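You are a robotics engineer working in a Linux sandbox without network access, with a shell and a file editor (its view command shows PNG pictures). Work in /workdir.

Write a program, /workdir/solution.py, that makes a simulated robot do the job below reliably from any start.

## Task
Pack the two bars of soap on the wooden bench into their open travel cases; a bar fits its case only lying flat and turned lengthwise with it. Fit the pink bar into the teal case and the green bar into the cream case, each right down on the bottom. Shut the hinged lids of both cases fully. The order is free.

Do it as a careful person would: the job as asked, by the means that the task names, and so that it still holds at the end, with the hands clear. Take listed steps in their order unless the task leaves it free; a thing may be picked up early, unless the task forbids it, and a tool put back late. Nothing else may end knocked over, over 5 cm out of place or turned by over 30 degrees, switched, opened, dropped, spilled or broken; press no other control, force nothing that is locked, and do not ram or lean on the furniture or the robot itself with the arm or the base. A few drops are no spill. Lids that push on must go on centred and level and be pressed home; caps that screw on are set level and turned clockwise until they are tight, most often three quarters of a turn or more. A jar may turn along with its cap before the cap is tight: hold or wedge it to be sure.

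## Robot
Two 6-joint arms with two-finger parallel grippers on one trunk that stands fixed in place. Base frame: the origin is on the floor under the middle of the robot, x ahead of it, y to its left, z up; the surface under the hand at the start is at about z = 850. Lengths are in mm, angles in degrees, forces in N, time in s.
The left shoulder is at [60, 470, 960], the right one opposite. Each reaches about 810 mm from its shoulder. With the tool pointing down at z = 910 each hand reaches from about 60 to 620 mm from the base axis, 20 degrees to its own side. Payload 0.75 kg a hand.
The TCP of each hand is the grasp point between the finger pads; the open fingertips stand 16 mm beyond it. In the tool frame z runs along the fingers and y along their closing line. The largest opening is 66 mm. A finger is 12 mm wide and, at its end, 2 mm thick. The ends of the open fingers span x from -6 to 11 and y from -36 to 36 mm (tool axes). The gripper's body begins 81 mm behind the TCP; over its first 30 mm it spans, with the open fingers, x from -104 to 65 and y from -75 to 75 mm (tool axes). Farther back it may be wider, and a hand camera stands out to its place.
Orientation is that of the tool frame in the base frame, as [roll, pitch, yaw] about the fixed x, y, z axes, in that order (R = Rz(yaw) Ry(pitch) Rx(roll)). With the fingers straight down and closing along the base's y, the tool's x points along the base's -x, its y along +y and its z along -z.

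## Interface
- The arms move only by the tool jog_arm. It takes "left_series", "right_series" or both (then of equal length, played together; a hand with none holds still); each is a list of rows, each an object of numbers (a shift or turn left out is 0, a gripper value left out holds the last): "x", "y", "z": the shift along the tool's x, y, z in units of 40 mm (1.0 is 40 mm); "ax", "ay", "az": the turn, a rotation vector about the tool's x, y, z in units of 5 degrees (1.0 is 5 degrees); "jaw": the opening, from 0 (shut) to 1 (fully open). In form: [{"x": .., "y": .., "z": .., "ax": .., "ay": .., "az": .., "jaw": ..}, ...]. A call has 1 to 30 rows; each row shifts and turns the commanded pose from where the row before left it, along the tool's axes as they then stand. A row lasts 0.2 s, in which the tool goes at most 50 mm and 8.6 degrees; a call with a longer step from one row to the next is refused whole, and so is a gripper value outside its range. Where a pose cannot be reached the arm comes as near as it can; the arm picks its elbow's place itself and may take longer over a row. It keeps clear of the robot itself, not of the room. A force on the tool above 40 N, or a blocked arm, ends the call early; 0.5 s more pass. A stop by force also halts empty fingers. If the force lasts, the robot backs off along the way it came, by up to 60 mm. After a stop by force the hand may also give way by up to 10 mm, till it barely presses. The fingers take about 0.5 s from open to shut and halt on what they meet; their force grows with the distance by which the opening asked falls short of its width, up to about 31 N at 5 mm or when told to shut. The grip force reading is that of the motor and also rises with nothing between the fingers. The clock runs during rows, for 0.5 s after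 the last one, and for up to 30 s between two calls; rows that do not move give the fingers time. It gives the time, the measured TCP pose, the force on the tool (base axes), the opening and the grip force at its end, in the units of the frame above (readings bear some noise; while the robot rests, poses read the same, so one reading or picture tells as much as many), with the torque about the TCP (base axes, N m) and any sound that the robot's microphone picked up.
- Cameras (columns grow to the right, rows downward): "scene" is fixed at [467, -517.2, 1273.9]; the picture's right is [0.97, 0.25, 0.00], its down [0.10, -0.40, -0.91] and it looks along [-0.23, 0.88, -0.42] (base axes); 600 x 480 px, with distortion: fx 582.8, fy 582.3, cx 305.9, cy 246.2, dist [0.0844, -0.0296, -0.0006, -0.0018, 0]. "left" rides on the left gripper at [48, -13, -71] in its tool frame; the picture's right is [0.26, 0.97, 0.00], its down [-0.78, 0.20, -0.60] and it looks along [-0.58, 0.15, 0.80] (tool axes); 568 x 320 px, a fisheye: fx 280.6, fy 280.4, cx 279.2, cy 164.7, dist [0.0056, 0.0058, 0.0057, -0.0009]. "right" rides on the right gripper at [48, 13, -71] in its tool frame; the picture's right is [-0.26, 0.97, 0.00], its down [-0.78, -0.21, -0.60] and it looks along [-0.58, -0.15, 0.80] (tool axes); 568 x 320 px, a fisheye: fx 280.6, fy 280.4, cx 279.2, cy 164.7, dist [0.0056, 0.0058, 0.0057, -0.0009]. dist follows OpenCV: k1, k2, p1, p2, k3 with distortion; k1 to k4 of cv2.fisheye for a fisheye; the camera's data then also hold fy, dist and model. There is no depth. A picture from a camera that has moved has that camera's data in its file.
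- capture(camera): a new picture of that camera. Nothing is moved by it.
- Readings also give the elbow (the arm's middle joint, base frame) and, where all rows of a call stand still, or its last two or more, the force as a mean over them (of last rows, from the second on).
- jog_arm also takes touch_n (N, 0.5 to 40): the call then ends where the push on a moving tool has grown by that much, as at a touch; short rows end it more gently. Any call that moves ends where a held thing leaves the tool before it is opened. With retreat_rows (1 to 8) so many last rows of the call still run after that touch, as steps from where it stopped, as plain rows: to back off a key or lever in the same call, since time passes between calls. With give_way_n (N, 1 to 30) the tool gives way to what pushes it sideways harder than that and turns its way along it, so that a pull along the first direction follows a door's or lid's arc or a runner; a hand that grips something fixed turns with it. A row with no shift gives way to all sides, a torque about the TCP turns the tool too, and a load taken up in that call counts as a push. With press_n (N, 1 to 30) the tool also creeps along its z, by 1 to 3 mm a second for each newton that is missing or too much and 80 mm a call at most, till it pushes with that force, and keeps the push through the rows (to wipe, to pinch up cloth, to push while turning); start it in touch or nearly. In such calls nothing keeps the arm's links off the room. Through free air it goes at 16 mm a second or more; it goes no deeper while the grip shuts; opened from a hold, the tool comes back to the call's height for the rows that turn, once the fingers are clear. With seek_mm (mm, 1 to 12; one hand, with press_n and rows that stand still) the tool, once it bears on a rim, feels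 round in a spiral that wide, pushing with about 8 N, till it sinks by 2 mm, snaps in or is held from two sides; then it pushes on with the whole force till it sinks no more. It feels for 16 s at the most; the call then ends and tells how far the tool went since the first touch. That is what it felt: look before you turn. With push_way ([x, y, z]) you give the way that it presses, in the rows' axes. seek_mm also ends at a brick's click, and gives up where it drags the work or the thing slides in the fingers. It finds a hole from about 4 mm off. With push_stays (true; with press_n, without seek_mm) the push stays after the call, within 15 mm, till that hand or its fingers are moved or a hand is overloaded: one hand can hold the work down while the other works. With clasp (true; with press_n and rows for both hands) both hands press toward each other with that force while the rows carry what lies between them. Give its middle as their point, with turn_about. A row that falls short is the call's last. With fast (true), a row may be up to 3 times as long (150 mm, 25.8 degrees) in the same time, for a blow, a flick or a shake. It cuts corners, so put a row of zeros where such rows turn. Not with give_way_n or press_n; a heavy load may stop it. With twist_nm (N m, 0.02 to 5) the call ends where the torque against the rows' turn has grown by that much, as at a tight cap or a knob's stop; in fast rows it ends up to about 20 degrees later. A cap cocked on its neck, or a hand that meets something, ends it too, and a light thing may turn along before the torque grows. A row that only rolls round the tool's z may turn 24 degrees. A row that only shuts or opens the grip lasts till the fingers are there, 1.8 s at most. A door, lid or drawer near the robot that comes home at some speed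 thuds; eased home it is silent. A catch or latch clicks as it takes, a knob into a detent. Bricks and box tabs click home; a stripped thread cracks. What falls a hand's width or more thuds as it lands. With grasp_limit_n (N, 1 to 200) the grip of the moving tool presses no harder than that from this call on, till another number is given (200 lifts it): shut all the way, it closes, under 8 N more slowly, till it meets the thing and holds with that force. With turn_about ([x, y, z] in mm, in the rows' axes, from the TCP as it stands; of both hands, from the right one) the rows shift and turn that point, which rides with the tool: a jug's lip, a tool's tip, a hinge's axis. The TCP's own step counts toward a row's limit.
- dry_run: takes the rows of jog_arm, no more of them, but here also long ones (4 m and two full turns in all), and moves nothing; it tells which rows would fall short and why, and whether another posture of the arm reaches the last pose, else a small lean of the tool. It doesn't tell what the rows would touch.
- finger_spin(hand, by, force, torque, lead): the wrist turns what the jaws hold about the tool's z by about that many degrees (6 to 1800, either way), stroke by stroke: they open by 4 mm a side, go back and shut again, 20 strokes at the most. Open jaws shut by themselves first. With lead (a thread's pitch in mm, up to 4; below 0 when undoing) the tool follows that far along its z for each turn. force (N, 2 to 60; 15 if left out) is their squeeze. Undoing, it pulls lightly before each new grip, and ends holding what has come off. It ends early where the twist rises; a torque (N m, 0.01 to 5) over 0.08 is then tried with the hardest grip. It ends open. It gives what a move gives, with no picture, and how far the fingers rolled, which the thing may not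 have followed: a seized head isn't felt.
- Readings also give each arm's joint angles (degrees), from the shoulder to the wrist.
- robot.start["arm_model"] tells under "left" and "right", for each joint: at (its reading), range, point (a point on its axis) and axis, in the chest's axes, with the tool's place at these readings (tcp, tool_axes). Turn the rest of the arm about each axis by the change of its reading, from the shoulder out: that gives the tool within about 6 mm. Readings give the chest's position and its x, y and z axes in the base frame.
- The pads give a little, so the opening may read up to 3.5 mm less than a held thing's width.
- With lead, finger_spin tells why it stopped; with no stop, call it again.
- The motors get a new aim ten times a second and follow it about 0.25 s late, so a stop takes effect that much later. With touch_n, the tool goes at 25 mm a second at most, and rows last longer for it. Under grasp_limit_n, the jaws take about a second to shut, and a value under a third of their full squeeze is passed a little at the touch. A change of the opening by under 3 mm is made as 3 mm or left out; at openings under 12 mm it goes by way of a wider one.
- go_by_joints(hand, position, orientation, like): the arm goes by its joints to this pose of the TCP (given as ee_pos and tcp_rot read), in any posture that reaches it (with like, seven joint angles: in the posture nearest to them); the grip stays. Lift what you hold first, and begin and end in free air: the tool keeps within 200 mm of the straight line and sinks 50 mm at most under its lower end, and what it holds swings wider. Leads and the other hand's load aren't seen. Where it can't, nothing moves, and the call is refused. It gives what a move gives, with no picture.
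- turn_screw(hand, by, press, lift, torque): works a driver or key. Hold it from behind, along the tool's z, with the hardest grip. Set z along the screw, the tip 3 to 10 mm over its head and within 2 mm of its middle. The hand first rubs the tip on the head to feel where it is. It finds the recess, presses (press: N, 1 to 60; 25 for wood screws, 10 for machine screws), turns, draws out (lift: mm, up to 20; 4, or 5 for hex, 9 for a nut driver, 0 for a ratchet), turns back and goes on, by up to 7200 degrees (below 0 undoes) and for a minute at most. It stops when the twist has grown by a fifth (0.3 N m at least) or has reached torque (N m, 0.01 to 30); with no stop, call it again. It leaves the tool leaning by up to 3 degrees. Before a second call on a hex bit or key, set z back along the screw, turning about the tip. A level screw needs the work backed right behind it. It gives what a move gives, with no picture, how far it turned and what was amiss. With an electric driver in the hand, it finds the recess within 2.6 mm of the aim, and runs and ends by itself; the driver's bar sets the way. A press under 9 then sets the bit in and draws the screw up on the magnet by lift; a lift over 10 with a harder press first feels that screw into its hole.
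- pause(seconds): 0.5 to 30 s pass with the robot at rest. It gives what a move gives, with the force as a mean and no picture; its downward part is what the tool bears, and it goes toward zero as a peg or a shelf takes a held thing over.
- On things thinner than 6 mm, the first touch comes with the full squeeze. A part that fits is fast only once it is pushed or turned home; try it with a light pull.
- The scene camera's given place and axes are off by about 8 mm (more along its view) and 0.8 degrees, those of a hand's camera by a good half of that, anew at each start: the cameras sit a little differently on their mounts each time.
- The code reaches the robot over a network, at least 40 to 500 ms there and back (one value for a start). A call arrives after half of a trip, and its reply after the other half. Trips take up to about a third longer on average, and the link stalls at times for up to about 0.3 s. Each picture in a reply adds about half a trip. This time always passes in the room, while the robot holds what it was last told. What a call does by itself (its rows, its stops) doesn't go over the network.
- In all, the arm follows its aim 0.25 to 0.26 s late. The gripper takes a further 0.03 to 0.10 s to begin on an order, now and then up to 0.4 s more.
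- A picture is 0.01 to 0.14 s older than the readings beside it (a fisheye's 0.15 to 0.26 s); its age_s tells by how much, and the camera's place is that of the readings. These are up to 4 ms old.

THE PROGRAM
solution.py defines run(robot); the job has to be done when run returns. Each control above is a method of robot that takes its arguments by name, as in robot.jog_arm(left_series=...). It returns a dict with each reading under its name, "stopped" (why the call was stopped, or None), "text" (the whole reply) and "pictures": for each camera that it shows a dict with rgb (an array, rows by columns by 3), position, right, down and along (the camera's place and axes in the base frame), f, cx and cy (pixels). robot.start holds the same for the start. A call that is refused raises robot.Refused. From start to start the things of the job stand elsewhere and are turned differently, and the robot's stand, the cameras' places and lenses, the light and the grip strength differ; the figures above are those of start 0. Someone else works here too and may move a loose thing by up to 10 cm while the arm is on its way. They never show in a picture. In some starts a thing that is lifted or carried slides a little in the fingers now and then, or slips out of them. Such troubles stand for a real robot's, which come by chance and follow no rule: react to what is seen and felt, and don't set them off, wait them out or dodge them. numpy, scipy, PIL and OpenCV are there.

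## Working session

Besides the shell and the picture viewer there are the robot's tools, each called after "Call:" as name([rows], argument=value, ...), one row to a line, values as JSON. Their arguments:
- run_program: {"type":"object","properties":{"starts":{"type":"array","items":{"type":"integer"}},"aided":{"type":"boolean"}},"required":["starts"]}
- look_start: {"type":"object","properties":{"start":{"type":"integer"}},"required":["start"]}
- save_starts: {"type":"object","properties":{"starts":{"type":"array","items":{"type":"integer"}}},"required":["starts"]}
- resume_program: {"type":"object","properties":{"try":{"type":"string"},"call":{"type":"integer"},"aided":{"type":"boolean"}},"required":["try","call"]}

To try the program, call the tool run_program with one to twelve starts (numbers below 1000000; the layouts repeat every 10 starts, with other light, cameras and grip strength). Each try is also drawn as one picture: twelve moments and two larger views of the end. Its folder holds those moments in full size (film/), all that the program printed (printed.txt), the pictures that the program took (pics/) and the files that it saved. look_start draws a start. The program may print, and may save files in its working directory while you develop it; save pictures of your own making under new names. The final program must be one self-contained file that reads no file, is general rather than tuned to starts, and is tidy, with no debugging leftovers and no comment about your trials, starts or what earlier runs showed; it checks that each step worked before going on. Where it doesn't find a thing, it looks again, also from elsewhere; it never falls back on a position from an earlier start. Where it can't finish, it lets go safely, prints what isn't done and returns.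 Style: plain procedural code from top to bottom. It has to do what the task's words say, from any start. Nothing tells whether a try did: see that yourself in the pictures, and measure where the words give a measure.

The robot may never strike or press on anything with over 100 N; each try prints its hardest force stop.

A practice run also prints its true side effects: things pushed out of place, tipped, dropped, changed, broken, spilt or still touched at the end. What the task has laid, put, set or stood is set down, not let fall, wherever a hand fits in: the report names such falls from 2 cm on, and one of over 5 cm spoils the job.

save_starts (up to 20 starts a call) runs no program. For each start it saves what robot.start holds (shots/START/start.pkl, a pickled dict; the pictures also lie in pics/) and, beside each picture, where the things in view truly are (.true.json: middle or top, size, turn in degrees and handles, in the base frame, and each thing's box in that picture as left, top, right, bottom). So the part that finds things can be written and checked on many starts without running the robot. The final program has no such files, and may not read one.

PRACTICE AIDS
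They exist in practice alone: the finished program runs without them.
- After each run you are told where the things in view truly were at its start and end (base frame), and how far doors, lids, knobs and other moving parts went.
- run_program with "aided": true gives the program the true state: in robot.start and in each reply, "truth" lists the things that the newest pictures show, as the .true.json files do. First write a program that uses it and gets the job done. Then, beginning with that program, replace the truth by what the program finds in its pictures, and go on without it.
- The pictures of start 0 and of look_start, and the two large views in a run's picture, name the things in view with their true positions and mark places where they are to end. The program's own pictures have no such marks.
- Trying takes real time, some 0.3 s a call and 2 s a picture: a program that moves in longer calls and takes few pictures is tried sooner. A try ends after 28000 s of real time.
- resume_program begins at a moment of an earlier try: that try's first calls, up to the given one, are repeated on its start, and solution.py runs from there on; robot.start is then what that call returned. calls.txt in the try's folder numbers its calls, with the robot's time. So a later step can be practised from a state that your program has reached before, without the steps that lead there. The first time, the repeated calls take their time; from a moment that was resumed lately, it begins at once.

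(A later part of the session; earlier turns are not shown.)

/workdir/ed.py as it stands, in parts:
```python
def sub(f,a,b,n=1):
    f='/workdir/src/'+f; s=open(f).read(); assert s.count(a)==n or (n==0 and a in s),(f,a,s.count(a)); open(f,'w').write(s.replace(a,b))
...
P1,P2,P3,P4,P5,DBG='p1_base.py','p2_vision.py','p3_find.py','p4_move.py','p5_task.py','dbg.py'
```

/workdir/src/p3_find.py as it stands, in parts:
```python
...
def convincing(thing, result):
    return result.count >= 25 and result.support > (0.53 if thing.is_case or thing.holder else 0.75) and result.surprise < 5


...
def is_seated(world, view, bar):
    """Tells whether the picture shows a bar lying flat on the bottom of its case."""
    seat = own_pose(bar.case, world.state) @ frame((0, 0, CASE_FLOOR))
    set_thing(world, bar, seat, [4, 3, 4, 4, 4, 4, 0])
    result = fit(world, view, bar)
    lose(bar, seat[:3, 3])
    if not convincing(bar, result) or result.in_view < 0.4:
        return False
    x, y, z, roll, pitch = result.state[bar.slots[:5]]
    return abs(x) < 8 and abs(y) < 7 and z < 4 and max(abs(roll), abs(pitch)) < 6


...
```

```bash
cd /workdir && cat src/p5_task.py; cat src/dbg.py; cat build.sh
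```

```text
# ---------------------------------------------------------------- moving a bar

CARRY_HEIGHT = 45.0
GRIP_POINT = FINGERTIP - [0, 0, 2]


def strain(world, arm, poses, boxes, points):
    """How awkward these poses are for an arm; infinite if it cannot take them or is not clear."""
    cost = 0.0
    for pose in poses:
        joints = solve(world, arm, pose)
        room = -1 if joints is None else clearance(pose, boxes, points)
        if room < 3:
            return np.inf
        stretch = norm(apply(pose, (0, 0, -200)) - arm.shoulder)
        cost = max(cost, max(stretch - 580, 0) + max(15 - room, 0) + 0.1 * max(abs(joints[5]) - 60, 0))
    return cost


def cheapest(options):
    return min((option for option in options if np.isfinite(option.cost)), key=lambda option: option.cost, default=None)


def grip_pose(pitch):
    """The tool's pose in the frame of a bar that it holds across its width."""
    return frame((0, 0, BAR_HALF[2])) @ DOWN @ frame(turn=(0, -pitch, 0)) @ frame(-GRIP_POINT)


def best_grip(world, arm, bar, lying, pitch):
    """The best way to hold a bar that lies at this pose, or None."""
    boxes, points = hand_boxes(FULL_GAP), obstacles(world, bar)
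    grips = [frame(turn=(0, 0, turn)) @ grip_pose(pitch) for turn in (0, 180)]
    return cheapest(SimpleNamespace(cost=strain(world, arm, [lying @ grip, raised(lying @ grip, CARRY_HEIGHT)], boxes, points), grip=grip)
                    for grip in grips)


def drop_pose(world, case, held, way):
    """The tool's pose with the held bar in the mouth of a case and the fingertips level with the rim."""
    middle = frame((0, 0, BAR_HALF[2]))
    pose = own_pose(case, world.state) @ middle @ way @ inv(held @ middle)
    return raised(pose, BENCH + CASE_RIM - apply(pose, FINGERTIP)[2])


def over(pose, held, height=CARRY_HEIGHT):
    """The same pose with the held bar so high over the bench."""
    return raised(pose, BENCH + height - apply(pose @ held, BAR_SHAPE)[:, 2].min())


def best_drop(world, arm, case, held):
    """The best way to bring a held bar into a case, level or with one end a little ahead, or None."""
    boxes, points = hand_boxes(2 * BAR_HALF[1]), obstacles(world, case)
    options = []
    for turn, slope in itertools.product((0, 180), (0, 5, -5, 10, -10)):
        way = frame(turn=(0, 0, turn)) @ frame(turn=(0, slope, 0))
        pose = drop_pose(world, case, held, way)
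        cost = strain(world, arm, [pose, over(pose, held)], boxes, points) + 4 * abs(slope)
        options.append(SimpleNamespace(cost=cost, way=way, pose=pose))
    return cheapest(options)


def drop_options(world, case):
    """The arms and pitches of the grip with which a bar can be put into this case."""
    drops = [(arm, pitch, best_drop(world, arm, case, inv(grip_pose(pitch)))) for arm in world.arms for pitch in range(0, 40, 5)]
    return [SimpleNamespace(cost=drop.cost + 0.6 * pitch, arm=arm, pitch=pitch, drop=drop) for arm, pitch, drop in drops if drop]


def best_plan(world, bar, lying, options):
    """The best of these arms and pitches for a bar that lies at this pose, or None."""
    grips = [(option, best_grip(world, option.arm, bar, lying, option.pitch)) for option in options]
    return cheapest(SimpleNamespace(**{**vars(option), "cost": option.cost + grip.cost, "grip": grip.grip}) for option, grip in grips if grip)


def pick(world, arm, bar, grip):
    """Takes a bar up to carrying height; tells whether it is seen in the hand there."""
    anchor = bar.anchor
    if anchor is None or not inspect(world, arm, bar, own_pose(bar, world.state) @ grip):
        return False
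    if bar.anchor is not anchor or not travel(world, arm, raised(own_pose(bar, world.state) @ grip, CARRY_HEIGHT)):
        return False
    for height in (28, 12, 0):
        if bar not in observe(world, arm) or not descend(world, arm, own_pose(bar, world.state) @ grip, height):
            return False
    grasp = tool_pose(arm, world.state)
    held = inv(grasp) @ own_pose(bar, world.state)
    held[1, 3] = 0
    set_thing(world, bar, held, [2, 1, 2, 2, 3, 3, 0], holder=arm)
    arm.load = bar
    set_gap(world, arm, 0)
    if arm.load and arm.gap > 2 * BAR_HALF[1] + 2:
        let_go(world, arm)
    return arm.load and step(world, arm, raised(grasp, CARRY_HEIGHT), pace=12) and bar in observe(world, arm) and arm.load


def release(world, arm):
    """Opens the fingers as far as the case lets them and takes them off its walls again;
    tells whether that freed the bar."""
    set_gap(world, arm, 2 * BAR_HALF[1] + 5)
    if arm.load and arm.gap > 2 * BAR_HALF[1] + 1:
        let_go(world, arm)
    set_gap(world, arm, 0 if arm.load else 2 * BAR_HALF[1] + 1)
    return not arm.load


def place(world, arm, bar, approach):
    """Carries the held bar to its case, looking from so far ahead of it, and sets it in."""
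    case, seen = bar.case, []
    for ahead in approach:
        held = arm.load and own_pose(bar, world.state)
        drop = arm.load and not is_lost(case) and best_drop(world, arm, case, held)
        if not drop:
            return
        arrived = travel(world, arm, frame(-ahead * own_pose(case, world.state)[:3, 1]) @ over(drop.pose, held))
        seen = observe(world, arm) if arrived else []
    for underside in (CASE_RIM + 8, CASE_RIM - 3, 0):
        if not arm.load or case not in seen or bar not in seen:
            return
        pose = drop_pose(world, case, own_pose(bar, world.state), drop.way)
        height = (over(pose, own_pose(bar, world.state), underside) - pose)[2, 3]
        if not descend(world, arm, pose, max(height, 0)):
            return
        seen = observe(world, arm)
    if arm.load and not release(world, arm) and descend(world, arm, pose, 4):
        release(world, arm)


def bare_spots(world, point):
    """Poses for a bar on bare wood, the nearest to a point first."""
    bare = cv2.blur(world.bare, (41, 41), borderType=cv2.BORDER_CONSTANT)[::10, ::10] > 0.9
    places = sorted(MAP_GRID[::10, ::10][bare][:, :2], key=lambda place: norm(place - point[:2]))
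    return [frame((*place, BENCH), (0, 0, yaw)) for place in places for yaw in (0, 45, 90, 135)]


def lay_down(world, arm, pitch):
    """Lays the held bar on bare wood, if possible where an arm that reaches its case can take it."""
    bar = arm.load
    withdraw(world, arm, CARRY_HEIGHT + 10)
    options = [] if is_lost(bar.case) else drop_options(world, bar.case)
    things, spots = obstacles(world), bare_spots(world, tool_pose(arm, world.state)[:3, 3])
    spots = [spot for spot in spots if norm(things - spot[:3, 3], axis=1).min() > 65]
    for useful, spot in itertools.product((True, False), spots):
        grip = arm.load and best_grip(world, arm, bar, spot, pitch)
        if grip and (not useful or best_plan(world, bar, spot, options)):
            if travel(world, arm, over(spot @ grip.grip, own_pose(bar, world.state))):
                break
    for height in (10, 0):
        if arm.load and observe(world, arm) is not None:
            step(world, arm, over(tool_pose(arm, world.state), own_pose(bar, world.state), height), pace=8)
    if arm.load:
        let_go(world, arm)
        set_gap(world, arm, FULL_GAP)


def transfer(world, bar):
    """One try at getting a bar into its case or, if no one arm can do that, nearer to it."""
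    lying = own_pose(bar, world.state)
    plan = best_plan(world, bar, lying, drop_options(world, bar.case))
    plan = plan or best_plan(world, bar, lying, [SimpleNamespace(cost=0.6 * pitch, arm=arm, pitch=pitch, drop=None)
                                                 for arm in world.arms for pitch in range(0, 40, 5)])
    if not plan or not use(world, plan.arm):
        return
    arm, anchor = plan.arm, bar.case.anchor
    if plan.drop:
        inspect(world, arm, bar.case, plan.drop.pose)
    if bar.case.anchor is anchor and pick(world, arm, bar, plan.grip) and plan.drop:
        bar.case.handled = True
        for approach in ((75, 35, 0), (60, 0), (75, 35, 0)):
            if arm.load:
                step(world, arm, over(tool_pose(arm, world.state), own_pose(bar, world.state)), pace=12)
                place(world, arm, bar, approach)
    if arm.load:
        lay_down(world, arm, plan.pitch)
    withdraw(world, arm, 55)
    set_gap(world, arm, FULL_GAP)
    withdraw(world, arm, 105)
    if is_lost(bar) and not is_lost(bar.case) and norm(bar.last_place - own_pose(bar.case, world.state)[:3, 3]) < 80:
        loosen(world, bar.case.slots, [2, 2, 0, 0, 0, 2, 2])
        inspect(world, arm, bar.case, tool_pose(arm, world.state))


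# ---------------------------------------------------------------- shutting a lid

def finger_front(orientation, height):
    """How far the shut fingers stand out toward -y at this height over their tips."""
    corners = apply(orientation, np.array(finger_parts(0)[:2]) - FINGERTIP)
    tips, roots = corners[:, :4].reshape(-1, 3), corners[:, 4:].reshape(-1, 3)
    part = np.maximum((height - tips[:, 2]) / (roots[:, 2] - tips[:, 2]), 0)
    return -np.min(tips[:, 1] + part * (roots[:, 1] - tips[:, 1]))


def lid_stroke(world, case, orientation, end):
    """Tool poses that bring the shut fingers down behind the lid and then turn it to the end angle.
    While the lid leans back they rise faster than its tab, for a level push would jam it."""
    pose, start, tips = own_pose(case, world.state), lid_angle(case, world.state), []
    turned = frame(turn=-turn_of(pose)) @ orientation
    for angle in np.linspace(start, end, 14):
        tip, tab = apply(lid_frame(angle), [(0, -55, LID_THICKNESS), (0, -73, 4.7)])
        tip[2] -= np.interp(angle, [90, LID_OPEN], [0, 20])
        tip[1] = max(tip[1] + 4 * np.sin(np.radians(angle)), tab[1] + finger_front(turned, tab[2] - tip[2]))
        tips.append(tip)
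    ready = tips[0] + 7 * np.array([0, np.sin(np.radians(min(start, 90))), np.cos(np.radians(min(start, 90)))])
    above = ready - turned[:3, 2] * (50 if start > 100 else 30)
    return [placed(orientation, FINGERTIP, apply(pose, tip)) for tip in [above, ready] + tips]


def best_stroke(world, case, end):
    """The arm and the orientation that suit this lid best, or None."""
    pose, boxes, points = own_pose(case, world.state), hand_boxes(0), obstacles(world, case)
    lid = apply(pose @ lid_frame(lid_angle(case, world.state)), block(LID_SHAPE))
    options = []
    for arm, tilt, swing in itertools.product(world.arms, range(0, 60, 10), (0, 45, -45, 90, -90)):
        orientation = facing(arm, pose[:3, 3], tilt, swing)
        poses = lid_stroke(world, case, orientation, end)
        lean = np.degrees(np.arcsin(orientation[:3, 2] @ pose[:3, 1]))
        cost = 0.3 * tilt + 0.5 * max(lean, 0) + 0.05 * abs(swing) + 8 * arm.parked + max(20 - clearance(poses[1], boxes[:2], lid), 0)
        options.append(SimpleNamespace(cost=cost + strain(world, arm, poses[:2] + poses[3::4], boxes, points), arm=arm, orientation=orientation))
    return cheapest(options)


def shut(world, case):
    """One stroke on a lid, measured afterward: an open lid is first stood up, and then pressed shut."""
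    end, anchor = (80 if lid_angle(case, world.state) > 100 else 0), case.anchor
    stroke = best_stroke(world, case, end)
    if not stroke or not use(world, stroke.arm):
        return
    arm = stroke.arm
    if not inspect(world, arm, case, stroke.orientation) or case.anchor is not anchor:
        return
    poses = lid_stroke(world, case, stroke.orientation, end)
    set_gap(world, arm, 0)
    if travel(world, arm, poses[0]) and move(world, arm, poses[1], pace=12, within=3):
        arm.heard = ""
        path = joint_path(world, arm, poses[2:])
        pressed = bool(path) and drive(world, arm, path, learn=False) and end == 0
        for depth in (3, 7, 12):
            if pressed and "click" not in arm.heard:
                step(world, arm, raised(poses[-1], -depth), pace=6, learn=False)
        world.state[case.slots[6]] = end
        loosen(world, case.slots, [3, 3, 0, 0, 0, 3, 8])
    step(world, arm, frame(-40 * stroke.orientation[:3, 2] + (10 * own_pose(case, world.state)[:3, 1] if end else 0)) @ tool_pose(arm, world.state))
    set_gap(world, arm, FULL_GAP)
    if end == 0:
        case.done = all(inspect(world, arm, case, swing=swing) for swing in (30, -30)) and lid_angle(case, world.state) < 2.5


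# ---------------------------------------------------------------- the job

def run(robot):
    world = make_world(robot)
    for arm in world.arms:
        calibrate_camera(world, make_view(arm, robot.start["pictures"][arm.hand]))
    locate(world, list(world.things.values()))
    for bar_name, case_name in PAIRS:
        bar, case = world.things[bar_name], world.things[case_name]
        for _ in range(10):
            if case.done or not locate(world, [case, bar]):
                break
            if bar.done:
                shut(world, case)
            else:
                transfer(world, bar)
    for arm in world.arms:
        park(world, arm)
    for bar_name, case_name in PAIRS:
        if not world.things[bar_name].done:
            print(f"Not done: the {bar_name} is not in the {case_name}.")
        if not world.things[case_name].done:
            print(f"Not done: the {case_name} is not shut.")


# ======== development wrapper
import pickle as _pk, time as _tm, traceback as _tb
_LOG=[]; _W=[None]; _DEPTH=[0]; _N=[0,0]; _OBS=[]
np.set_printoptions(suppress=True,linewidth=220,precision=1)
def _p(*a): print(' '*_DEPTH[0]+' '.join(str(x) for x in a))
def _s(v):
    if isinstance(v,SimpleNamespace): return getattr(v,'name',None) or getattr(v,'hand',None) or ('' if hasattr(v,'robot') else str({k:_s(x) for k,x in vars(v).items()}))
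    if isinstance(v,np.ndarray): return str(v[:3,3])+'y%.0f'%yaw_of(v) if v.shape==(4,4) else str(v)
    if isinstance(v,(list,tuple)): return '['+','.join(_s(x) for x in v)+']' if len(v)<7 else '[..]'
    return '%.1f'%v if isinstance(v,float) else str(v)
def _wrap(name,quiet=False):
    if name not in globals(): return
    f=globals()[name]
    def g(*a,**k):
        if not quiet: _p(name,*[_s(x) for x in a[1:]],*['%s=%s'%(n,_s(x)) for n,x in k.items()]); _DEPTH[0]+=1
        r=f(*a,**k)
        if not quiet: _DEPTH[0]-=1; _p('=',name,_s(r))
        elif name in('step','travel'): _p(name,_s(a[2]),'->',r,'miss',miss(a[0],a[1],a[2]),'F',np.array(_LOG[-1][2].get(a[1].hand+'_force',[0])),'#%d'%_N[0])
        else: _p(name,*[_s(x) for x in a[1:]],'->',_s(r),'gap',a[1].gap if hasattr(a[1],'gap') else '')
        return r
    globals()[name]=g
for _n in 'transfer pick place shut locate lay_down release is_shut'.split(): _wrap(_n)
for _n in 'step travel set_gap anchor_aim'.split(): _wrap(_n,True)
_is_seated=is_seated
_track,_search,_observe,_make_world,_run,_make_view=track,search,observe,make_world,run,make_view
_V=[None]
def make_view(arm,picture): _V[0]=_make_view(arm,picture); return _V[0]
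def track(world,view,thing):
    r=_track(world,view,thing)
    if r.in_view>.1: _OBS.append('%s %.2f/%.2f/%.1f%s'%(thing.name[:5],r.in_view,r.support,r.surprise,'' if convincing(thing,r) else '!'))
    return r
def search(world,view,thing):
    r=_search(world,view,thing); _OBS.append('FOUND %s %s'%(thing.name[:5],_s(own_pose(thing,world.state))) if r else 'no '+thing.name[:5]); return r
def is_seated(world,view,bar):
    box=[]; f=globals()['fit']; globals()['fit']=lambda *a,**k:(box.append(f(*a,**k)),box[-1])[1]
    r=_is_seated(world,view,bar); globals()['fit']=f; q=box[0]
    _OBS.append('SEATED %s %.2f/%.2f/%.1f %s'%(r,q.in_view,q.support,q.surprise,q.state[bar.slots[:6]] if q.support else '')); return r
def _snap(w):
    r=w.robot; w.robot=None; b=_pk.dumps(w); w.robot=r; return b
_SNAPS=[]
def observe(world,arm):
    _SNAPS.append((_N[0]+1,arm.hand,_snap(world)))
    _OBS.clear(); r=_observe(world,arm)
    held=''
    if arm.load: h=own_pose(arm.load,world.state); held='held %s %s gap %.1f'%(apply(h,(0,0,13))-GRIP_POINT,np.degrees([np.arcsin(h[2,1]),np.arcsin(h[2,0]),np.arcsin(h[1,0])]),arm.gap)
    lids=' '.join('lid%.1f'%lid_angle(t,world.state) for t in r if t.is_case)
    tr=''; T=_LOG[-1][2].get('truth')
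    if T:
        T=T['things'] if isinstance(T,dict) else T
        if arm.load and arm.load.case.anchor is not None:
            b=apply(tool_pose(arm,world.state)@own_pose(arm.load,world.state),(0,0,13)); C=own_pose(arm.load.case,world.state)
            near=lambda n,p:min([t for t in T if t['name']==n and 'centre' in t],key=lambda t:norm(np.array(t['centre'])-p),default=None)
            tb,tc=near('soap bar',b),near('soap case',C[:3,3])
            if tb and tc:
                CT=frame((*tc['centre'][:2],850),(0,0,tc['yaw']))
                if norm(apply(inv(C),b))<60: tr='REL est %s true %s dyaw %d'%(apply(inv(C),b),apply(inv(CT),tb['centre']),(tb['yaw']-tc['yaw']+90)%180-90)
        else: tr='TRUE '+' '.join('%s y%d'%(t['centre'],t['yaw']) if t['name']=='soap case' else 'lid%s'%t.get('now') for t in T if t['name'].startswith('soap case') and 'centre' in t)
    _p('obs%d #%d'%(_N[1],_N[0]),' | '.join(_OBS),held,lids,tr)
    v=_V[0]; im=cv2.resize(v.picture['rgb'],None,fx=1.5,fy=1.5,interpolation=cv2.INTER_CUBIC)
    for t in world.things.values():
        if t.anchor is not None and t.holder in(None,arm):
            for _,px,_ in outlines(v,t,world.state):
                for q in px[::2]: cv2.circle(im,tuple(np.int32(np.clip((q+.5)*1.5,-99,9999)).tolist()),1,(0,0,255) if t in r else (255,0,0),-1)
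    cv2.imwrite('o%03d.jpg'%_N[1],im[...,::-1]); _N[1]+=1
    return r
def make_world(robot): _W[0]=_make_world(robot); return _W[0]
class _Robot:
    def __init__(s,r): s._r=r; s.start=r.start; s.Refused=r.Refused
    def __getattr__(s,n):
        def f(**k):
            try: r=getattr(s._r,n)(**k)
            except s.Refused as e: _p('REFUSED',n,e); _LOG.append((n,k,{'refused':str(e)})); raise
            _N[0]+=1; _LOG.append((n,k,r))
            if r.get('stopped'): _p('STOPPED #%d'%_N[0],r['stopped'])
            for key in r:
                if 'sound' in key or 'heard' in key: _p('SOUND #%d'%_N[0],r[key])
            return r
        return f
def run(robot):
    _LOG.clear(); _SNAPS.clear(); _N[:]=[0,0]; _DEPTH[0]=0; _LOG.append(('start',{},robot.start))
    import sys,io
    out=sys.stdout; sys.stdout=open('trace.txt','w'); t=_tm.process_time()
    try: _run(_Robot(robot))
    except Exception: _p('CRASH',_tb.format_exc())
    w=_W[0]
    for th in w.things.values():
        if th.anchor is not None: _p('END',th.name,_s(own_pose(th,w.state)),'%.1f'%lid_angle(th,w.state))
    for a in w.arms: _p('END',a.hand,w.state[a.slots])
    _p('cpu %.0f calls %d clock %s'%(_tm.process_time()-t,_N[0],[l[2].get('clock') for l in _LOG if 'clock' in l[2]][-1]))
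    sys.stdout.close(); sys.stdout=out
    for l in open('trace.txt'):
        if any(k in l for k in('CRASH','Error','Not done','Done','STOPPED','cpu')): print(l.strip())
    _pk.dump(_LOG,open('log.pkl','wb')); _pk.dump(_SNAPS,open('snaps.pkl','wb'))
#!/bin/bash
cd /workdir
if [ "$1" = final ]; then cat src/p*.py > solution.py; else cat src/p*.py src/dbg.py > solution.py; fi
python3 -c "import ast;ast.parse(open('solution.py').read())" && wc -l solution.py
```

```bash
cd /workdir && ls runs | tail -20; grep -h SEATED runs/012*/trace.txt runs/011*/trace.txt | sed 's/.*SEATED/SEATED/' | cut -c1-120; cat dev.py ed.py v1.py mo.py
```

```text
004_start2
004_start6
007_start2
008_start2
009_start2
010_start0
010_start1
010_start2
011_start0
011_start1
011_start2
012_start11
012_start3
012_start4
012_start5
012_start6
012_start7
012_start8
012_start9
replay
SEATED True 0.99/0.94/0.7 [ 0.7  1.   1.8 -0.2 -0.4  0.3]  lid126.1 lid125.6 TRUE lid125.7 lid125.3 [449.0, 254.0, 865.0
SEATED True 0.63/0.76/1.0 [ 0.8 -0.4 -0.1 -1.3  3.1 -1.4]  lid-0.9 lid125.4 TRUE lid-0.0 lid125.7 [494.0, 17.0, 865.0] y
SEATED True 0.84/0.97/0.5 [-0.8  0.3  1.1  0.2 -1.2 -0.1]  lid124.3 lid125.5 TRUE lid125.0 lid125.3 [461.0, 122.0, 865.0
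SEATED True 0.77/0.77/0.4 [-0.8 -0.1  0.1 -0.9  0.9  0.4]  lid0.3 lid125.8 TRUE lid-0.0 lid125.6 [437.0, -16.0, 865.0] y
SEATED True 1.00/0.94/0.5 [-1.2 -0.2  1.1 -0.2  1.1 -0.4]  lid125.7 lid125.6 TRUE lid125.3 lid125.3 [405.0, 205.0, 865.0
SEATED True 0.78/0.90/0.3 [ 0.7  0.1 -0.2  0.2  0.9  0.1]  lid-1.8 lid125.5 TRUE lid-0.0 lid125.6 [391.0, 4.0, 865.0] y1
SEATED True 1.00/0.86/1.4 [-1.5  0.6  3.6 -1.7  2.5 -1.3]  lid126.5 lid124.9 TRUE lid126.5 lid125.3 [535.0, 210.0, 865.0
SEATED False 0.59/0.00/0.0  | FOUND green [377.3 118.9 850. ]y-1  lid-2.1 lid125.4 TRUE lid-0.0 lid125.3 [481.0, 82.0, 8
SEATED True 0.73/0.91/0.3 [ 0.1 -0.4  0.2  0.9 -0.6 -0.2]  lid-1.5 lid126.6 TRUE lid-0.0 lid125.4 [481.0, 82.0, 865.0] y
SEATED True 0.72/0.95/0.5 [ 0.7  0.2  1.3 -0.3 -0.7 -0.1]  lid125.2 lid125.4 TRUE lid125.5 lid125.3 [460.0, 42.0, 865.0]
SEATED True 1.00/0.83/0.5 [-0.4  0.   0.3  0.4  0.9  1.5]  lid-0.8 lid127.3 TRUE lid-0.0 lid127.9 [433.0, -106.0, 865.0]
SEATED False 0.99/0.87/1.6 [ 1.6  0.2  4.6 -1.5 -2.9  1.6] | FOUND pink  [359.7  79.4 850. ]y32  lid124.4 lid125.9 TRUE 
SEATED False 1.00/0.66/0.6 [-0.7  0.8  1.2 -0.5  1.3 -0.5] | no green  lid124.8 lid125.2 TRUE lid125.3 lid125.4 [338.0, 
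SEATED True 0.81/0.95/0.4 [-0.6  0.5  0.   0.9  0.5  0.3]  lid125.1 lid125.3 TRUE lid125.3 lid125.4 [338.0, -106.0, 865.
SEATED True 0.67/1.00/0.6 [ 1.1 -0.1  1.  -0.2 -1.5  0.3]  lid126.6 lid125.9 TRUE lid126.7 lid125.3 [414.0, 97.0, 865.0]
SEATED True 0.68/0.96/0.6 [-1.1  1.  -0.1  1.   0.1  0.5]  lid-2.0 lid124.7 TRUE lid-0.0 lid125.0 [436.0, -44.0, 865.0] 
SEATED True 0.78/0.95/0.9 [-1.2 -0.4  2.7 -0.4 -1.5  0.3]  lid125.6 lid125.6 TRUE lid125.4 lid125.3 [410.0, 28.0, 865.0]
SEATED True 0.69/0.95/1.1 [ 0.7  2.6 -0.5 -0.7 -0.1 -0.2]  lid-5.6 lid125.1 TRUE lid-0.0 lid125.7 [351.0, -136.0, 865.0]
SEATED True 0.88/0.97/0.5 [-0.8 -0.5  1.3  0.1 -0.5 -0. ]  lid125.2 lid125.2 TRUE lid125.4 lid125.3 [422.0, 261.0, 865.0
SEATED False 0.79/0.88/2.3 [-3.5 -1.6  6.9  2.1  0.7  0.1]  lid125.1 lid125.2 TRUE lid125.4 lid125.3 [422.0, 261.0, 865.
SEATED True 0.71/0.99/0.8 [-0.6 -1.1  2.6 -0.1 -0.8 -0.1]  lid79.3 TRUE lid79.8 lid125.3 [422.0, 261.0, 865.0] y-86 [401
SEATED False 0.72/0.00/0.0   lid1.0 lid125.4 TRUE lid-0.0 lid125.3 [422.0, 261.0, 865.0] y-86 [401.0, 53.0, 865.0] y32
SEATED False 1.00/0.00/0.0   lid0.9 TRUE lid-0.0 lid125.3 [422.0, 261.0, 865.0] y-86
SEATED True 0.70/0.96/0.9 [-0.3  1.2 -0.1 -0.5  2.9 -0.5]  lid126.4 TRUE lid-0.0 lid126.6 [401.0, 52.0, 865.0] y32 [422.
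SEATED True 0.67/0.96/0.7 [-0.8  1.5  0.5  1.  -0.2  0.7]  lid0.8 lid126.3 TRUE lid-0.0 lid126.6 [401.0, 52.0, 865.0] y3
SEATED False 0.64/0.00/0.0   lid0.8 lid77.7 TRUE lid-0.0 lid78.2 [401.0, 52.0, 865.0] y33 [422.0, 261.0, 865.0] y-86
SEATED False 1.00/0.00/0.0   lid0.7 lid0.2 TRUE lid-0.0 lid-0.0 [402.0, 51.0, 865.0] y33 [422.0, 261.0, 865.0] y-86
SEATED False 0.72/0.00/0.0   lid0.1 TRUE lid-0.0 lid-0.0 [402.0, 51.0, 865.0] y33 [422.0, 261.0, 865.0] y-86
SEATED True 1.00/0.95/0.9 [ 1.2  0.8  3.  -0.7  0.  -0. ]  lid125.8 TRUE lid125.3 lid125.3 [449.0, 254.0, 865.0] y109
SEATED True 0.66/0.94/1.3 [ 0.9  1.3  3.7  0.7  1.7 -1.2]  lid125.7 TRUE lid125.3 lid125.3 [449.0, 254.0, 865.0] y109
SEATED False 0.48/0.00/0.0   lid79.9 TRUE lid79.7 lid125.3 [449.0, 254.0, 865.0] y109
SEATED False 0.71/0.00/0.0   lid-3.0 lid125.9 TRUE lid-0.0 lid125.3 [449.0, 254.0, 865.0] y109
SEATED False 1.00/0.00/0.0   lid-2.6 TRUE lid-0.0 lid125.3 [449.0, 254.0, 865.0] y109
SEATED False 0.31/0.00/0.0   lid-2.3 lid125.6 TRUE lid-0.0 lid125.3 [494.0, 17.0, 865.0] y18 [449.0, 254.0, 865.0] y109
SEATED False 0.64/0.69/1.0 [ 0.2 -1.1  1.4 -0.7  2.6 -1.5] | no green  lid-2.0 lid125.3 TRUE lid-0.0 lid125.4 [494.0, 18
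SEATED True 0.68/0.95/0.7 [ 0.5 -1.6  0.4 -1.2  0.6  0.3]  lid125.4 TRUE lid-0.0 lid125.4 [494.0, 18.0, 865.0] y18 [449.
SEATED True 0.80/0.98/0.8 [ 1.   1.4  0.7  0.8  1.  -0.6]  lid126.0 lid125.8 TRUE lid126.3 lid125.3 [334.0, 71.0, 865.0]
SEATED True 0.68/0.89/0.9 [ 1.2  1.6  1.   1.1  0.8 -0.5]  lid125.9 lid125.8 TRUE lid126.3 lid125.3 [334.0, 71.0, 865.0]
SEATED False 0.67/0.64/0.5 [ 1.   0.8 -0.3 -0.1  0.9 -0.7]  lid81.3 lid125.7 TRUE lid81.9 lid125.3 [334.0, 71.0, 865.0] 
SEATED False 0.72/0.00/0.0   lid-1.2 TRUE lid-0.0 lid125.3 [334.0, 72.0, 865.0] y102 [415.0, -100.0, 865.0] y-3
SEATED False 1.00/0.00/0.0   lid-1.5 lid125.8 TRUE lid-0.0 lid125.3 [334.0, 72.0, 865.0] y102
SEATED False 0.11/0.00/0.0   lid-1.4 lid125.6 TRUE lid-0.0 lid125.3 [415.0, -100.0, 865.0] y-3 [334.0, 72.0, 865.0] y102
SEATED False 0.50/0.00/0.0   lid-1.3 lid125.6 TRUE lid-0.0 lid125.3 [415.0, -100.0, 865.0] y-3 [334.0, 72.0, 865.0] y102
SEATED False 0.23/0.00/0.0   lid-1.2 lid125.6 TRUE lid-0.0 lid125.3 [415.0, -100.0, 865.0] y-3 [334.0, 72.0, 865.0] y102
SEATED False 0.08/0.00/0.0   lid-1.2 lid125.5 TRUE lid-0.0 lid125.3 [415.0, -100.0, 865.0] y-3 [334.0, 72.0, 865.0] y102
SEATED False 0.00/0.00/0.0   lid-1.2 lid125.5 TRUE lid-0.0 lid125.3 [415.0, -100.0, 865.0] y-3 [334.0, 72.0, 865.0] y102
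SEATED False 0.17/0.00/0.0  held [-0.1 -0.2  0.1] [-0.1  0.1 -0. ] gap 49.1 lid-1.2 lid125.5 
SEATED False 1.00/0.76/1.6 [-1.9  0.8  2.7 -2.7  4.  -1.7] | no green  lid-1.3 lid125.7 TRUE lid-0.0 lid125.8 [415.0, -1
SEATED True 0.88/0.95/0.5 [-0.6  0.3 -0.4  0.1  1.5  0.6]  lid125.6 TRUE lid-0.0 lid125.8 [415.0, -101.0, 865.0] y-2 [33
SEATED True 0.69/0.94/0.3 [-0.3  0.5 -0.7  0.3  0.3  0. ]  lid-1.2 lid125.4 TRUE lid-0.0 lid125.8 [415.0, -101.0, 865.0]
SEATED False 1.00/0.53/0.5 [-0.3  0.6  0.1  1.7  0.8 -0.1]  lid-1.2 lid79.0 TRUE lid-0.0 lid79.4 [415.0, -101.0, 865.0] 
SEATED False 0.72/0.00/0.0   lid-1.2 lid1.3 TRUE lid-0.0 lid-0.0 [415.0, -101.0, 865.0] y-2 [334.0, 72.0, 865.0] y102
SEATED False 1.00/0.00/0.0   lid-1.1 lid0.5 TRUE lid-0.0 lid-0.0 [415.0, -101.0, 865.0] y-2 [334.0, 72.0, 865.0] y102
import sys,types,pickle,json,glob,os,time,copy
import numpy as np,cv2
from mont import montage
np.set_printoptions(suppress=True,linewidth=200,precision=2)
def source(): return ''.join(open(f).read() for f in sorted(glob.glob('/workdir/src/p*.py')))
S=types.ModuleType('S'); exec(compile(source(),'core','exec'),S.__dict__)
def world_of(start):
    return S.make_world(types.SimpleNamespace(start=start))
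def true_things(things):
    seen={(t['name'],tuple(t['centre'])):t for t in things if 'centre' in t}.values()
    bars=sorted([t for t in seen if t['name']=='soap bar'],key=lambda t:t['centre'][1])
    cases=sorted([t for t in seen if t['name']=='soap case'],key=lambda t:t['centre'][1])
    return dict(zip(('green bar','pink bar','cream case','teal case'),bars+cases))
def layout(s):
    th=[]
    for k in range(s%10,60,10):
        for c in('scene','left','right'): th+=json.load(open(f'/workdir/shots/{k}/pics/000_{c}.true.json'))['things']
    return {n:S.frame((*t['centre'][:2],850),(0,0,t['yaw'])) for n,t in true_things(th).items()}
def draw(w,view,things=None,state=None,scale=2,edges=False,gamma=1):
    state=w.state if state is None else state
    im=cv2.resize((255*(view.picture['rgb']/255.)**gamma).astype(np.uint8),None,fx=scale,fy=scale,interpolation=cv2.INTER_CUBIC)
    for t in things or [w.fingers]+[t for t in w.things.values() if t.anchor is not None and t.holder in(None,view.arm)]:
        if edges:
            e=S.match_edges(view,t,state,S.hidden_from(w,view,t),3)
            for p,n,o in zip(e.pixels,e.normals,e.offsets):
                c=(255,0,0) if not abs(o)<1.2 else (0,0,255)
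                q=p+n*(o if np.isfinite(o) else 0); cv2.circle(im,tuple(np.int32((q+.5)*scale).tolist()),1,c,-1)
        else:
            for _,px,_ in S.outlines(view,t,state):
                for p in px: cv2.circle(im,tuple(np.int32((p+.5)*scale).tolist()),1,(255,0,0),-1)
    return im
class Done(BaseException): pass
class Replay:
    "plays a log back call by call"
    class Refused(Exception): pass
    def __init__(s,path,upto=10**9):
        s.log=pickle.load(open(path,'rb')); s.start=s.log[0][2]; s.i=0; s.upto=upto
    def __getattr__(s,n):
        def f(**k):
            s.i+=1
            if s.i>=len(s.log) or s.i>s.upto or s.log[s.i][0]!=n: raise Done()
            return s.log[s.i][2]
        return f
def replay(run,upto=10**9):
    box=[]; mk=S.make_world
    S.make_world=lambda r:(box.append(mk(r)),box[0])[1]
    try: S.run(Replay(f'/workdir/runs/{run}/log.pkl',upto))
    except Done: pass
    except Exception as e: print('exc',repr(e))
    S.make_world=mk
    return box[0]
def true_world(s,L=None):
    w=world_of(pickle.load(open(f'/workdir/shots/{s}/start.pkl','rb')))
    for n,T in (L or layout(s)).items(): S.set_thing(w,w.things[n],T,np.zeros(7),125.3*w.things[n].is_case)
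    return w
_cache={}
def snap(run,i):
    "world before observation i of a run, and its view"
    if run not in _cache: _cache[run]=[pickle.load(open(f'/workdir/runs/{run}/{n}.pkl','rb')) for n in('log','snaps')]
    log,snaps=_cache[run]; call,hand,b=snaps[i]; w=pickle.loads(b)
    arm=[a for a in w.arms if a.hand==hand][0]
    return w,S.make_view(arm,log[call][2]['pictures'][hand])
def nsnaps(run): snap(run,0); return len(_cache[run][1])
def sub(f,a,b,n=1):
    f='/workdir/src/'+f; s=open(f).read(); assert s.count(a)==n or (n==0 and a in s),(f,a,s.count(a)); open(f,'w').write(s.replace(a,b))
def between(f,a,b,new):
    f='/workdir/src/'+f; s=open(f).read(); i=s.index(a); j=s.index(b,i) if b else len(s); open(f,'w').write(s[:i]+new+s[j:])
P1,P2,P3,P4,P5,DBG='p1_base.py','p2_vision.py','p3_find.py','p4_move.py','p5_task.py','dbg.py'
from dev import *
ims=[];names=[]
for a in sys.argv[2:]:
    run,i=a.split(':'); w,v=snap(run,int(i)); t=w.things[sys.argv[1]]
    r=S.fit(w,v,t); st=r.state if r.support else w.state
    im=draw(w,v,[t],st,scale=3,edges=True)
    px=np.vstack([s[1] for s in S.outlines(v,t,st)]); c=np.clip(np.median(px,0)*3,[330,300],[568*3-330,320*3-300]).astype(int)
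    ims.append(im[c[1]-300:c[1]+300,c[0]-330:c[0]+330]); names.append(a+' %.2f'%r.support)
montage(ims,'pics/m.png',2,names,1)
import sys,cv2,glob
from mont import montage
d=sys.argv[1]; ids=[int(a) for a in sys.argv[2].split(',')]; cols=int(sys.argv[3]) if len(sys.argv)>3 else 2; sc=float(sys.argv[4]) if len(sys.argv)>4 else 1
montage([cv2.imread(f'runs/{d}/o{i:03d}.jpg')[...,::-1] for i in ids],'pics/m.png',cols,ids,sc)
```

View /workdir/start0/pics/000_scene.png

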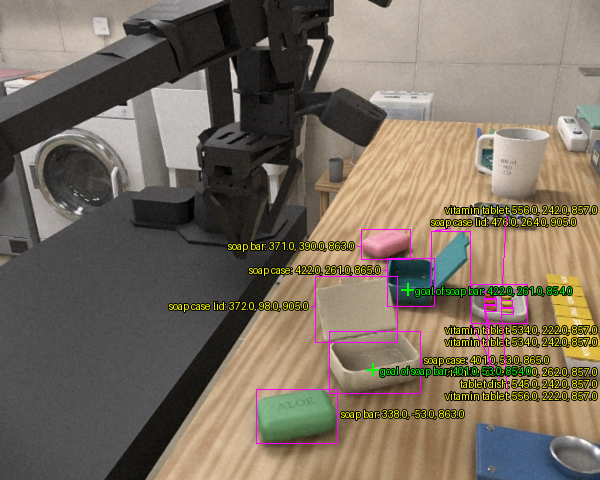

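```bash
cd /workdir && cut -c1-230 runs/012_start9/trace.txt | grep -v "step\|travel" | head -120; ls runs/012_start9 | head -8
```

```text
locate [pink bar,teal case,green bar,cream case]
 anchor_aim left -> None gap 66.0
 anchor_aim right -> None gap 66.0
 obs0 #5 no pink  | no teal  | FOUND green [ 274.1 -262.8  850. ]y95 | no cream   TRUE lid125.3 lid125.3 [351.0, -136.0, 865.0] y99
 obs1 #7 green 0.54/1.00/2.4 | no pink  | FOUND teal  [412.3  21.  850. ]y2 | FOUND cream [ 348.5 -137.9  850. ]y99  lid124.9 lid125.3 TRUE lid125.3 lid125.3 [351.0, -136.0, 865.0] y99 [410.0, 27.0, 865.0] y3
 obs2 #9 teal  1.00/0.97/1.0 | cream 0.68/0.94/1.8 | no pink   lid124.3 lid125.5 TRUE lid125.3 lid125.3 [351.0, -136.0, 865.0] y99 [410.0, 27.0, 865.0] y3
 obs3 #12 FOUND pink  [254.7 229.5 850. ]y175   TRUE lid125.3 lid125.3 [351.0, -136.0, 865.0] y99
= locate True
locate [teal case,pink bar]
= locate True
transfer pink bar
 obs4 #15 pink  0.50/0.97/2.5 | teal  0.82/0.93/3.2 | cream 0.15/0.88/0.9  lid125.0 lid125.6 TRUE lid125.3 lid125.3 [410.0, 27.0, 865.0] y3 [351.0, -136.0, 865.0] y99
 pick left pink bar [-2.2  0.  27.9]y-0
  obs5 #17 pink  1.00/1.00/2.0   TRUE lid125.3 lid125.3 [410.0, 27.0, 865.0] y3
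  obs6 #19 pink  0.79/1.00/2.2   TRUE lid125.3 lid125.3 [410.0, 27.0, 865.0] y3
  obs7 #21 pink  0.87/1.00/0.8   TRUE lid125.3 lid125.3 [410.0, 27.0, 865.0] y3
  obs8 #23 pink  0.92/1.00/1.3   TRUE lid125.3 lid125.3 [410.0, 27.0, 865.0] y3
  set_gap left 0 -> None gap 49.3
  obs9 #27 pink  0.74/1.00/0.6 held [ 1.9  0.1 -0.4] [-0.5 -5.7 -0.2] gap 49.3  
 = pick pink bar
 place left pink bar [75,35,0]
  obs10 #33 pink  0.73/1.00/0.6 | teal  0.34/0.94/0.9 held [ 2.1  0.  -0.8] [-0.4 -5.8 -0.2] gap 49.3 lid125.5 REL est [-1.2 -0.6 58. ] true [-1.1 -0.9 57. ] dyaw 0
  obs11 #35 pink  0.73/1.00/0.4 | teal  0.34/0.95/1.7 held [ 2.2 -0.  -0.9] [-0.4 -5.9 -0.1] gap 49.3 lid125.4 REL est [-0.2 -0.6 54.5] true [ 0. -0. 53.] dyaw 0
  obs12 #39 pink  0.74/0.96/0.5 | teal  0.29/0.99/1.3 held [ 2.3 -0.  -1.2] [-0.5 -6.1 -0.3] gap 49.3 lid125.5 REL est [ 0.4 -0.3 41.9] true [ 1.  -0.1 40. ] dyaw 0
 = place None
 place left pink bar [60,0]
  obs13 #46 pink  0.73/1.00/0.6 | teal  0.35/0.93/1.4 held [ 2.1 -0.  -0.8] [-0.3 -5.8 -0.2] gap 49.3 lid125.5 REL est [ 0.3 -0.8 57.1] true [ 0.9 -1.1 56. ] dyaw 0
  obs14 #48 pink  0.73/0.98/0.3 | teal  0.36/0.97/1.6 held [ 2.2 -0.  -0.9] [-0.2 -5.8 -0.1] gap 49.3 lid125.4 REL est [-0.2 -1.1 51.9] true [-0.1 -1.  50. ] dyaw 0
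  obs15 #50 pink  0.74/0.96/0.5 | teal  0.30/0.99/1.4 held [ 2.3 -0.  -1.2] [-0.5 -6.1 -0.3] gap 49.3 lid125.4 REL est [-0.4 -1.3 43.6] true [-0.1 -1.  42. ] dyaw 0
  obs16 #52 pink  0.73/0.93/0.6 | teal  0.36/0.93/1.7 held [ 2.4 -0.1 -1. ] [-0.5 -5.9 -0.1] gap 49.3 lid125.5 REL est [-1.3  0.5 30.8] true [-0.9  1.1 29. ] dyaw 0
  release left
   set_gap left 55.0 -> None gap 52.0
   set_gap left 51.0 -> None gap 50.0
  = release True
 = place None
 set_gap left 66.0 -> None gap 66.0
 obs17 #60 teal  0.86/0.93/1.2 | cream 0.14/0.85/1.2 | SEATED True 0.78/0.95/0.9 [-1.2 -0.4  2.7 -0.4 -1.5  0.3]  lid125.6 lid125.6 TRUE lid125.4 lid125.3 [410.0, 28.0, 865.0] y3 [351.0, -136.0, 865.0] y99
= transfer None
locate [teal case,pink bar]
= locate True
shut teal case
 obs18 #62 teal  0.90/0.98/2.4  lid125.3 TRUE lid125.4 lid125.3 [410.0, 28.0, 865.0] y3
 set_gap left 0 -> None gap 0.0
 set_gap left 66.0 -> None gap 66.0
= shut None
locate [teal case,pink bar]
= locate True
shut teal case
 obs19 #70 teal  0.98/0.83/1.8  lid79.9 TRUE lid79.5 lid125.3 [410.0, 28.0, 865.0] y3
 set_gap left 0 -> None gap 0.0
 SOUND #74 click
 set_gap left 66.0 -> None gap 66.0
 obs20 #78 teal  1.00/0.87/3.0 | cream 0.48/0.83/2.2  lid-5.0 lid125.6 TRUE lid-0.0 lid125.3 [410.0, 27.0, 865.0] y3
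 obs21 #80 teal  1.00/0.83/3.3 | cream 0.26/0.65/3.2  lid-5.6 lid125.6 TRUE lid-0.0 lid125.3 [410.0, 27.0, 865.0] y3
= shut None
locate [cream case,green bar]
= locate True
transfer green bar
 obs22 #83 teal  0.90/0.99/1.4 | cream 0.86/0.96/1.8  lid-5.6 lid125.2 TRUE lid-0.0 lid125.3 [351.0, -136.0, 865.0] y99 [410.0, 27.0, 865.0] y3
 pick right green bar [ 3.5  0.  27.7]y180
  obs23 #85 teal  0.22/1.00/0.2! | green 1.00/0.99/1.2 | cream 0.74/0.92/1.8  lid125.1 TRUE lid-0.0 lid125.3 [351.0, -136.0, 865.0] y99 [410.0, 27.0, 865.0] y3
  obs24 #87 green 0.85/0.99/1.0 | cream 0.36/1.00/1.2  lid125.1 TRUE lid-0.0 lid125.3 [351.0, -136.0, 865.0] y99 [410.0, 27.0, 865.0] y3
  obs25 #89 green 0.80/0.99/0.8 | cream 0.31/0.91/1.1  lid125.0 TRUE lid-0.0 lid125.3 [351.0, -136.0, 865.0] y99 [410.0, 27.0, 865.0] y3
  obs26 #91 green 0.83/0.99/0.9 | cream 0.17/1.00/0.9  lid125.0 TRUE lid-0.0 lid125.3 [351.0, -136.0, 865.0] y99 [410.0, 27.0, 865.0] y3
  set_gap right 0 -> None gap 49.3
  obs27 #95 green 0.73/0.95/0.6 | cream 0.22/0.97/0.5 held [-0.4 -0.   0.8] [-0.1  0.5 -0.3] gap 49.3 lid125.0 
 = pick green bar
 place right green bar [75,35,0]
  obs28 #99 green 0.73/1.00/0.8 | teal  1.00/0.73/1.0 | cream 0.21/0.91/4.2 held [-0.2  0.   4.2] [ 0.3  0.7 -0.3] gap 49.3 lid-5.6 lid125.1 
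  obs29 #101 green 0.74/1.00/0.3 | teal  0.94/0.98/1.3 | cream 0.14/0.77/0.6 held [-0.1 -0.1  4.4] [ 0.2  0.2 -0.2] gap 49.3 lid-5.5 lid125.1 
  obs30 #103 green 0.73/0.95/0.4 | teal  0.63/0.96/1.0 | cream 0.22/0.62/2.0 held [-0.1  0.   4.2] [ 0.4  0.7 -0.4] gap 49.3 lid-5.6 lid125.1 
  obs31 #105 green 0.73/0.97/0.3 | teal  0.62/0.90/0.8 | cream 0.24/0.74/1.9 held [-0.1 -0.   4.2] [ 0.4  0.5 -0.3] gap 49.3 lid-5.6 lid125.1 REL est [-0.1 -0.6 49.9] true [-0.2 -1.  50. ] dyaw 1
  obs32 #107 green 0.73/0.95/0.3 | teal  0.41/0.86/0.2 | cream 0.20/0.61/1.5 held [-0.1  0.   4.2] [ 0.3  0.6 -0.3] gap 49.3 lid-5.6 lid125.1 REL est [-0.2  0.2 40.6] true [ 0.  0. 41.] dyaw 1
  obs33 #109 green 0.73/0.57/0.2 | teal  0.34/0.92/0.8 | cream 0.18/0.82/1.4 held [-0.   0.   4.2] [ 0.5  0.4 -0.3] gap 49.3 lid-5.6 lid125.1 REL est [ 0.7 -0.1 29. ] true [ 1.  -0.2 29. ] dyaw 1
  release right
   set_gap right 55.0 -> None gap 55.1
   set_gap right 51.0 -> None gap 51.3
  = release True
 = place None
 set_gap right 66.0 -> None gap 66.0
 obs34 #116 teal  0.90/0.99/1.6 | cream 0.85/0.93/0.7 | SEATED True 0.69/0.95/1.1 [ 0.7  2.6 -0.5 -0.7 -0.1 -0.2]  lid-5.6 lid125.1 TRUE lid-0.0 lid125.7 [351.0, -136.0, 865.0] y100 [410.0, 27.0, 865.0] y3
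= transfer None
locate [cream case,green bar]
= locate True
shut cream case
 obs35 #118 teal  1.00/0.89/0.7 | cream 0.87/0.99/1.5  lid-5.5 lid125.1 TRUE lid-0.0 lid125.7 [351.0, -136.0, 865.0] y100 [410.0, 27.0, 865.0] y3
 set_gap right 0 -> None gap 0.0
 set_gap right 66.0 -> None gap 66.0
= shut None
locate [cream case,green bar]
= locate True
shut cream case
 obs36 #126 teal  1.00/0.87/0.5 | cream 1.00/0.92/1.3  lid-5.5 lid81.2 TRUE lid-0.0 lid81.2 [351.0, -136.0, 865.0] y100 [410.0, 27.0, 865.0] y3
 set_gap right 0 -> None gap 0.0
 SOUND #130 click
 set_gap right 66.0 -> None gap 66.0
 obs37 #134 teal  1.00/0.88/0.6 | cream 1.00/0.97/0.3  lid-5.4 lid-0.5 TRUE lid-0.0 lid-0.0 [351.0, -136.0, 865.0] y100 [410.0, 27.0, 865.0] y3
 obs38 #136 teal  0.19/0.88/1.0! | cream 1.00/0.98/0.9  lid-0.5 TRUE lid-0.0 lid-0.0 [351.0, -136.0, 865.0] y100 [410.0, 27.0, 865.0] y3
= shut None
END teal case [412.8  28.3 850. ]y3 -5.4
END cream case [ 351.6 -135.8  850. ]y99 -0.5
END left [ 1.9  0.5  0.1 -5.1 -1.9 -2.1 -0.8 -0.3  2.2 -2.6 -1.3  0.5 -0.5  0.4  0.2]
END right [-0.6  0.3 -0.2  1.   0.5 -7.5  0.8  0.2  1.2 -0.6  1.2  4.   0.3 -0.3 -0.2]
cpu 10 calls 137 clock 219.7
calls.txt
film
film.png
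log.pkl
o000.jpg
o001.jpg
o002.jpg
o003.jpg
```

```bash
cd /workdir && python3 - <<'E'
from ed import *
sub(P3,"""    if not convincing(bar, result) or result.in_view < 0.4:
        return False
    x, y, z, roll, pitch = result.state[bar.slots[:5]]
    return abs(x) < 8 and abs(y) < 7 and z < 4 and max(abs(roll), abs(pitch)) < 6""",
"""    if result.count < 25 or result.support < 0.62 or result.in_view < 0.4:
        return False
    x, y, z, roll, pitch = result.state[bar.slots[:5]]
    return abs(x) < 8 and abs(y) < 7 and z < 9 and max(abs(roll), abs(pitch)) < 8""")
sub(P5,"""        if not arm.load or case not in seen or bar not in seen:
            return""","""        if not arm.load or case not in seen or underside and bar not in seen:
            return""")
E
./build.sh
```

```text
1276 solution.py
```

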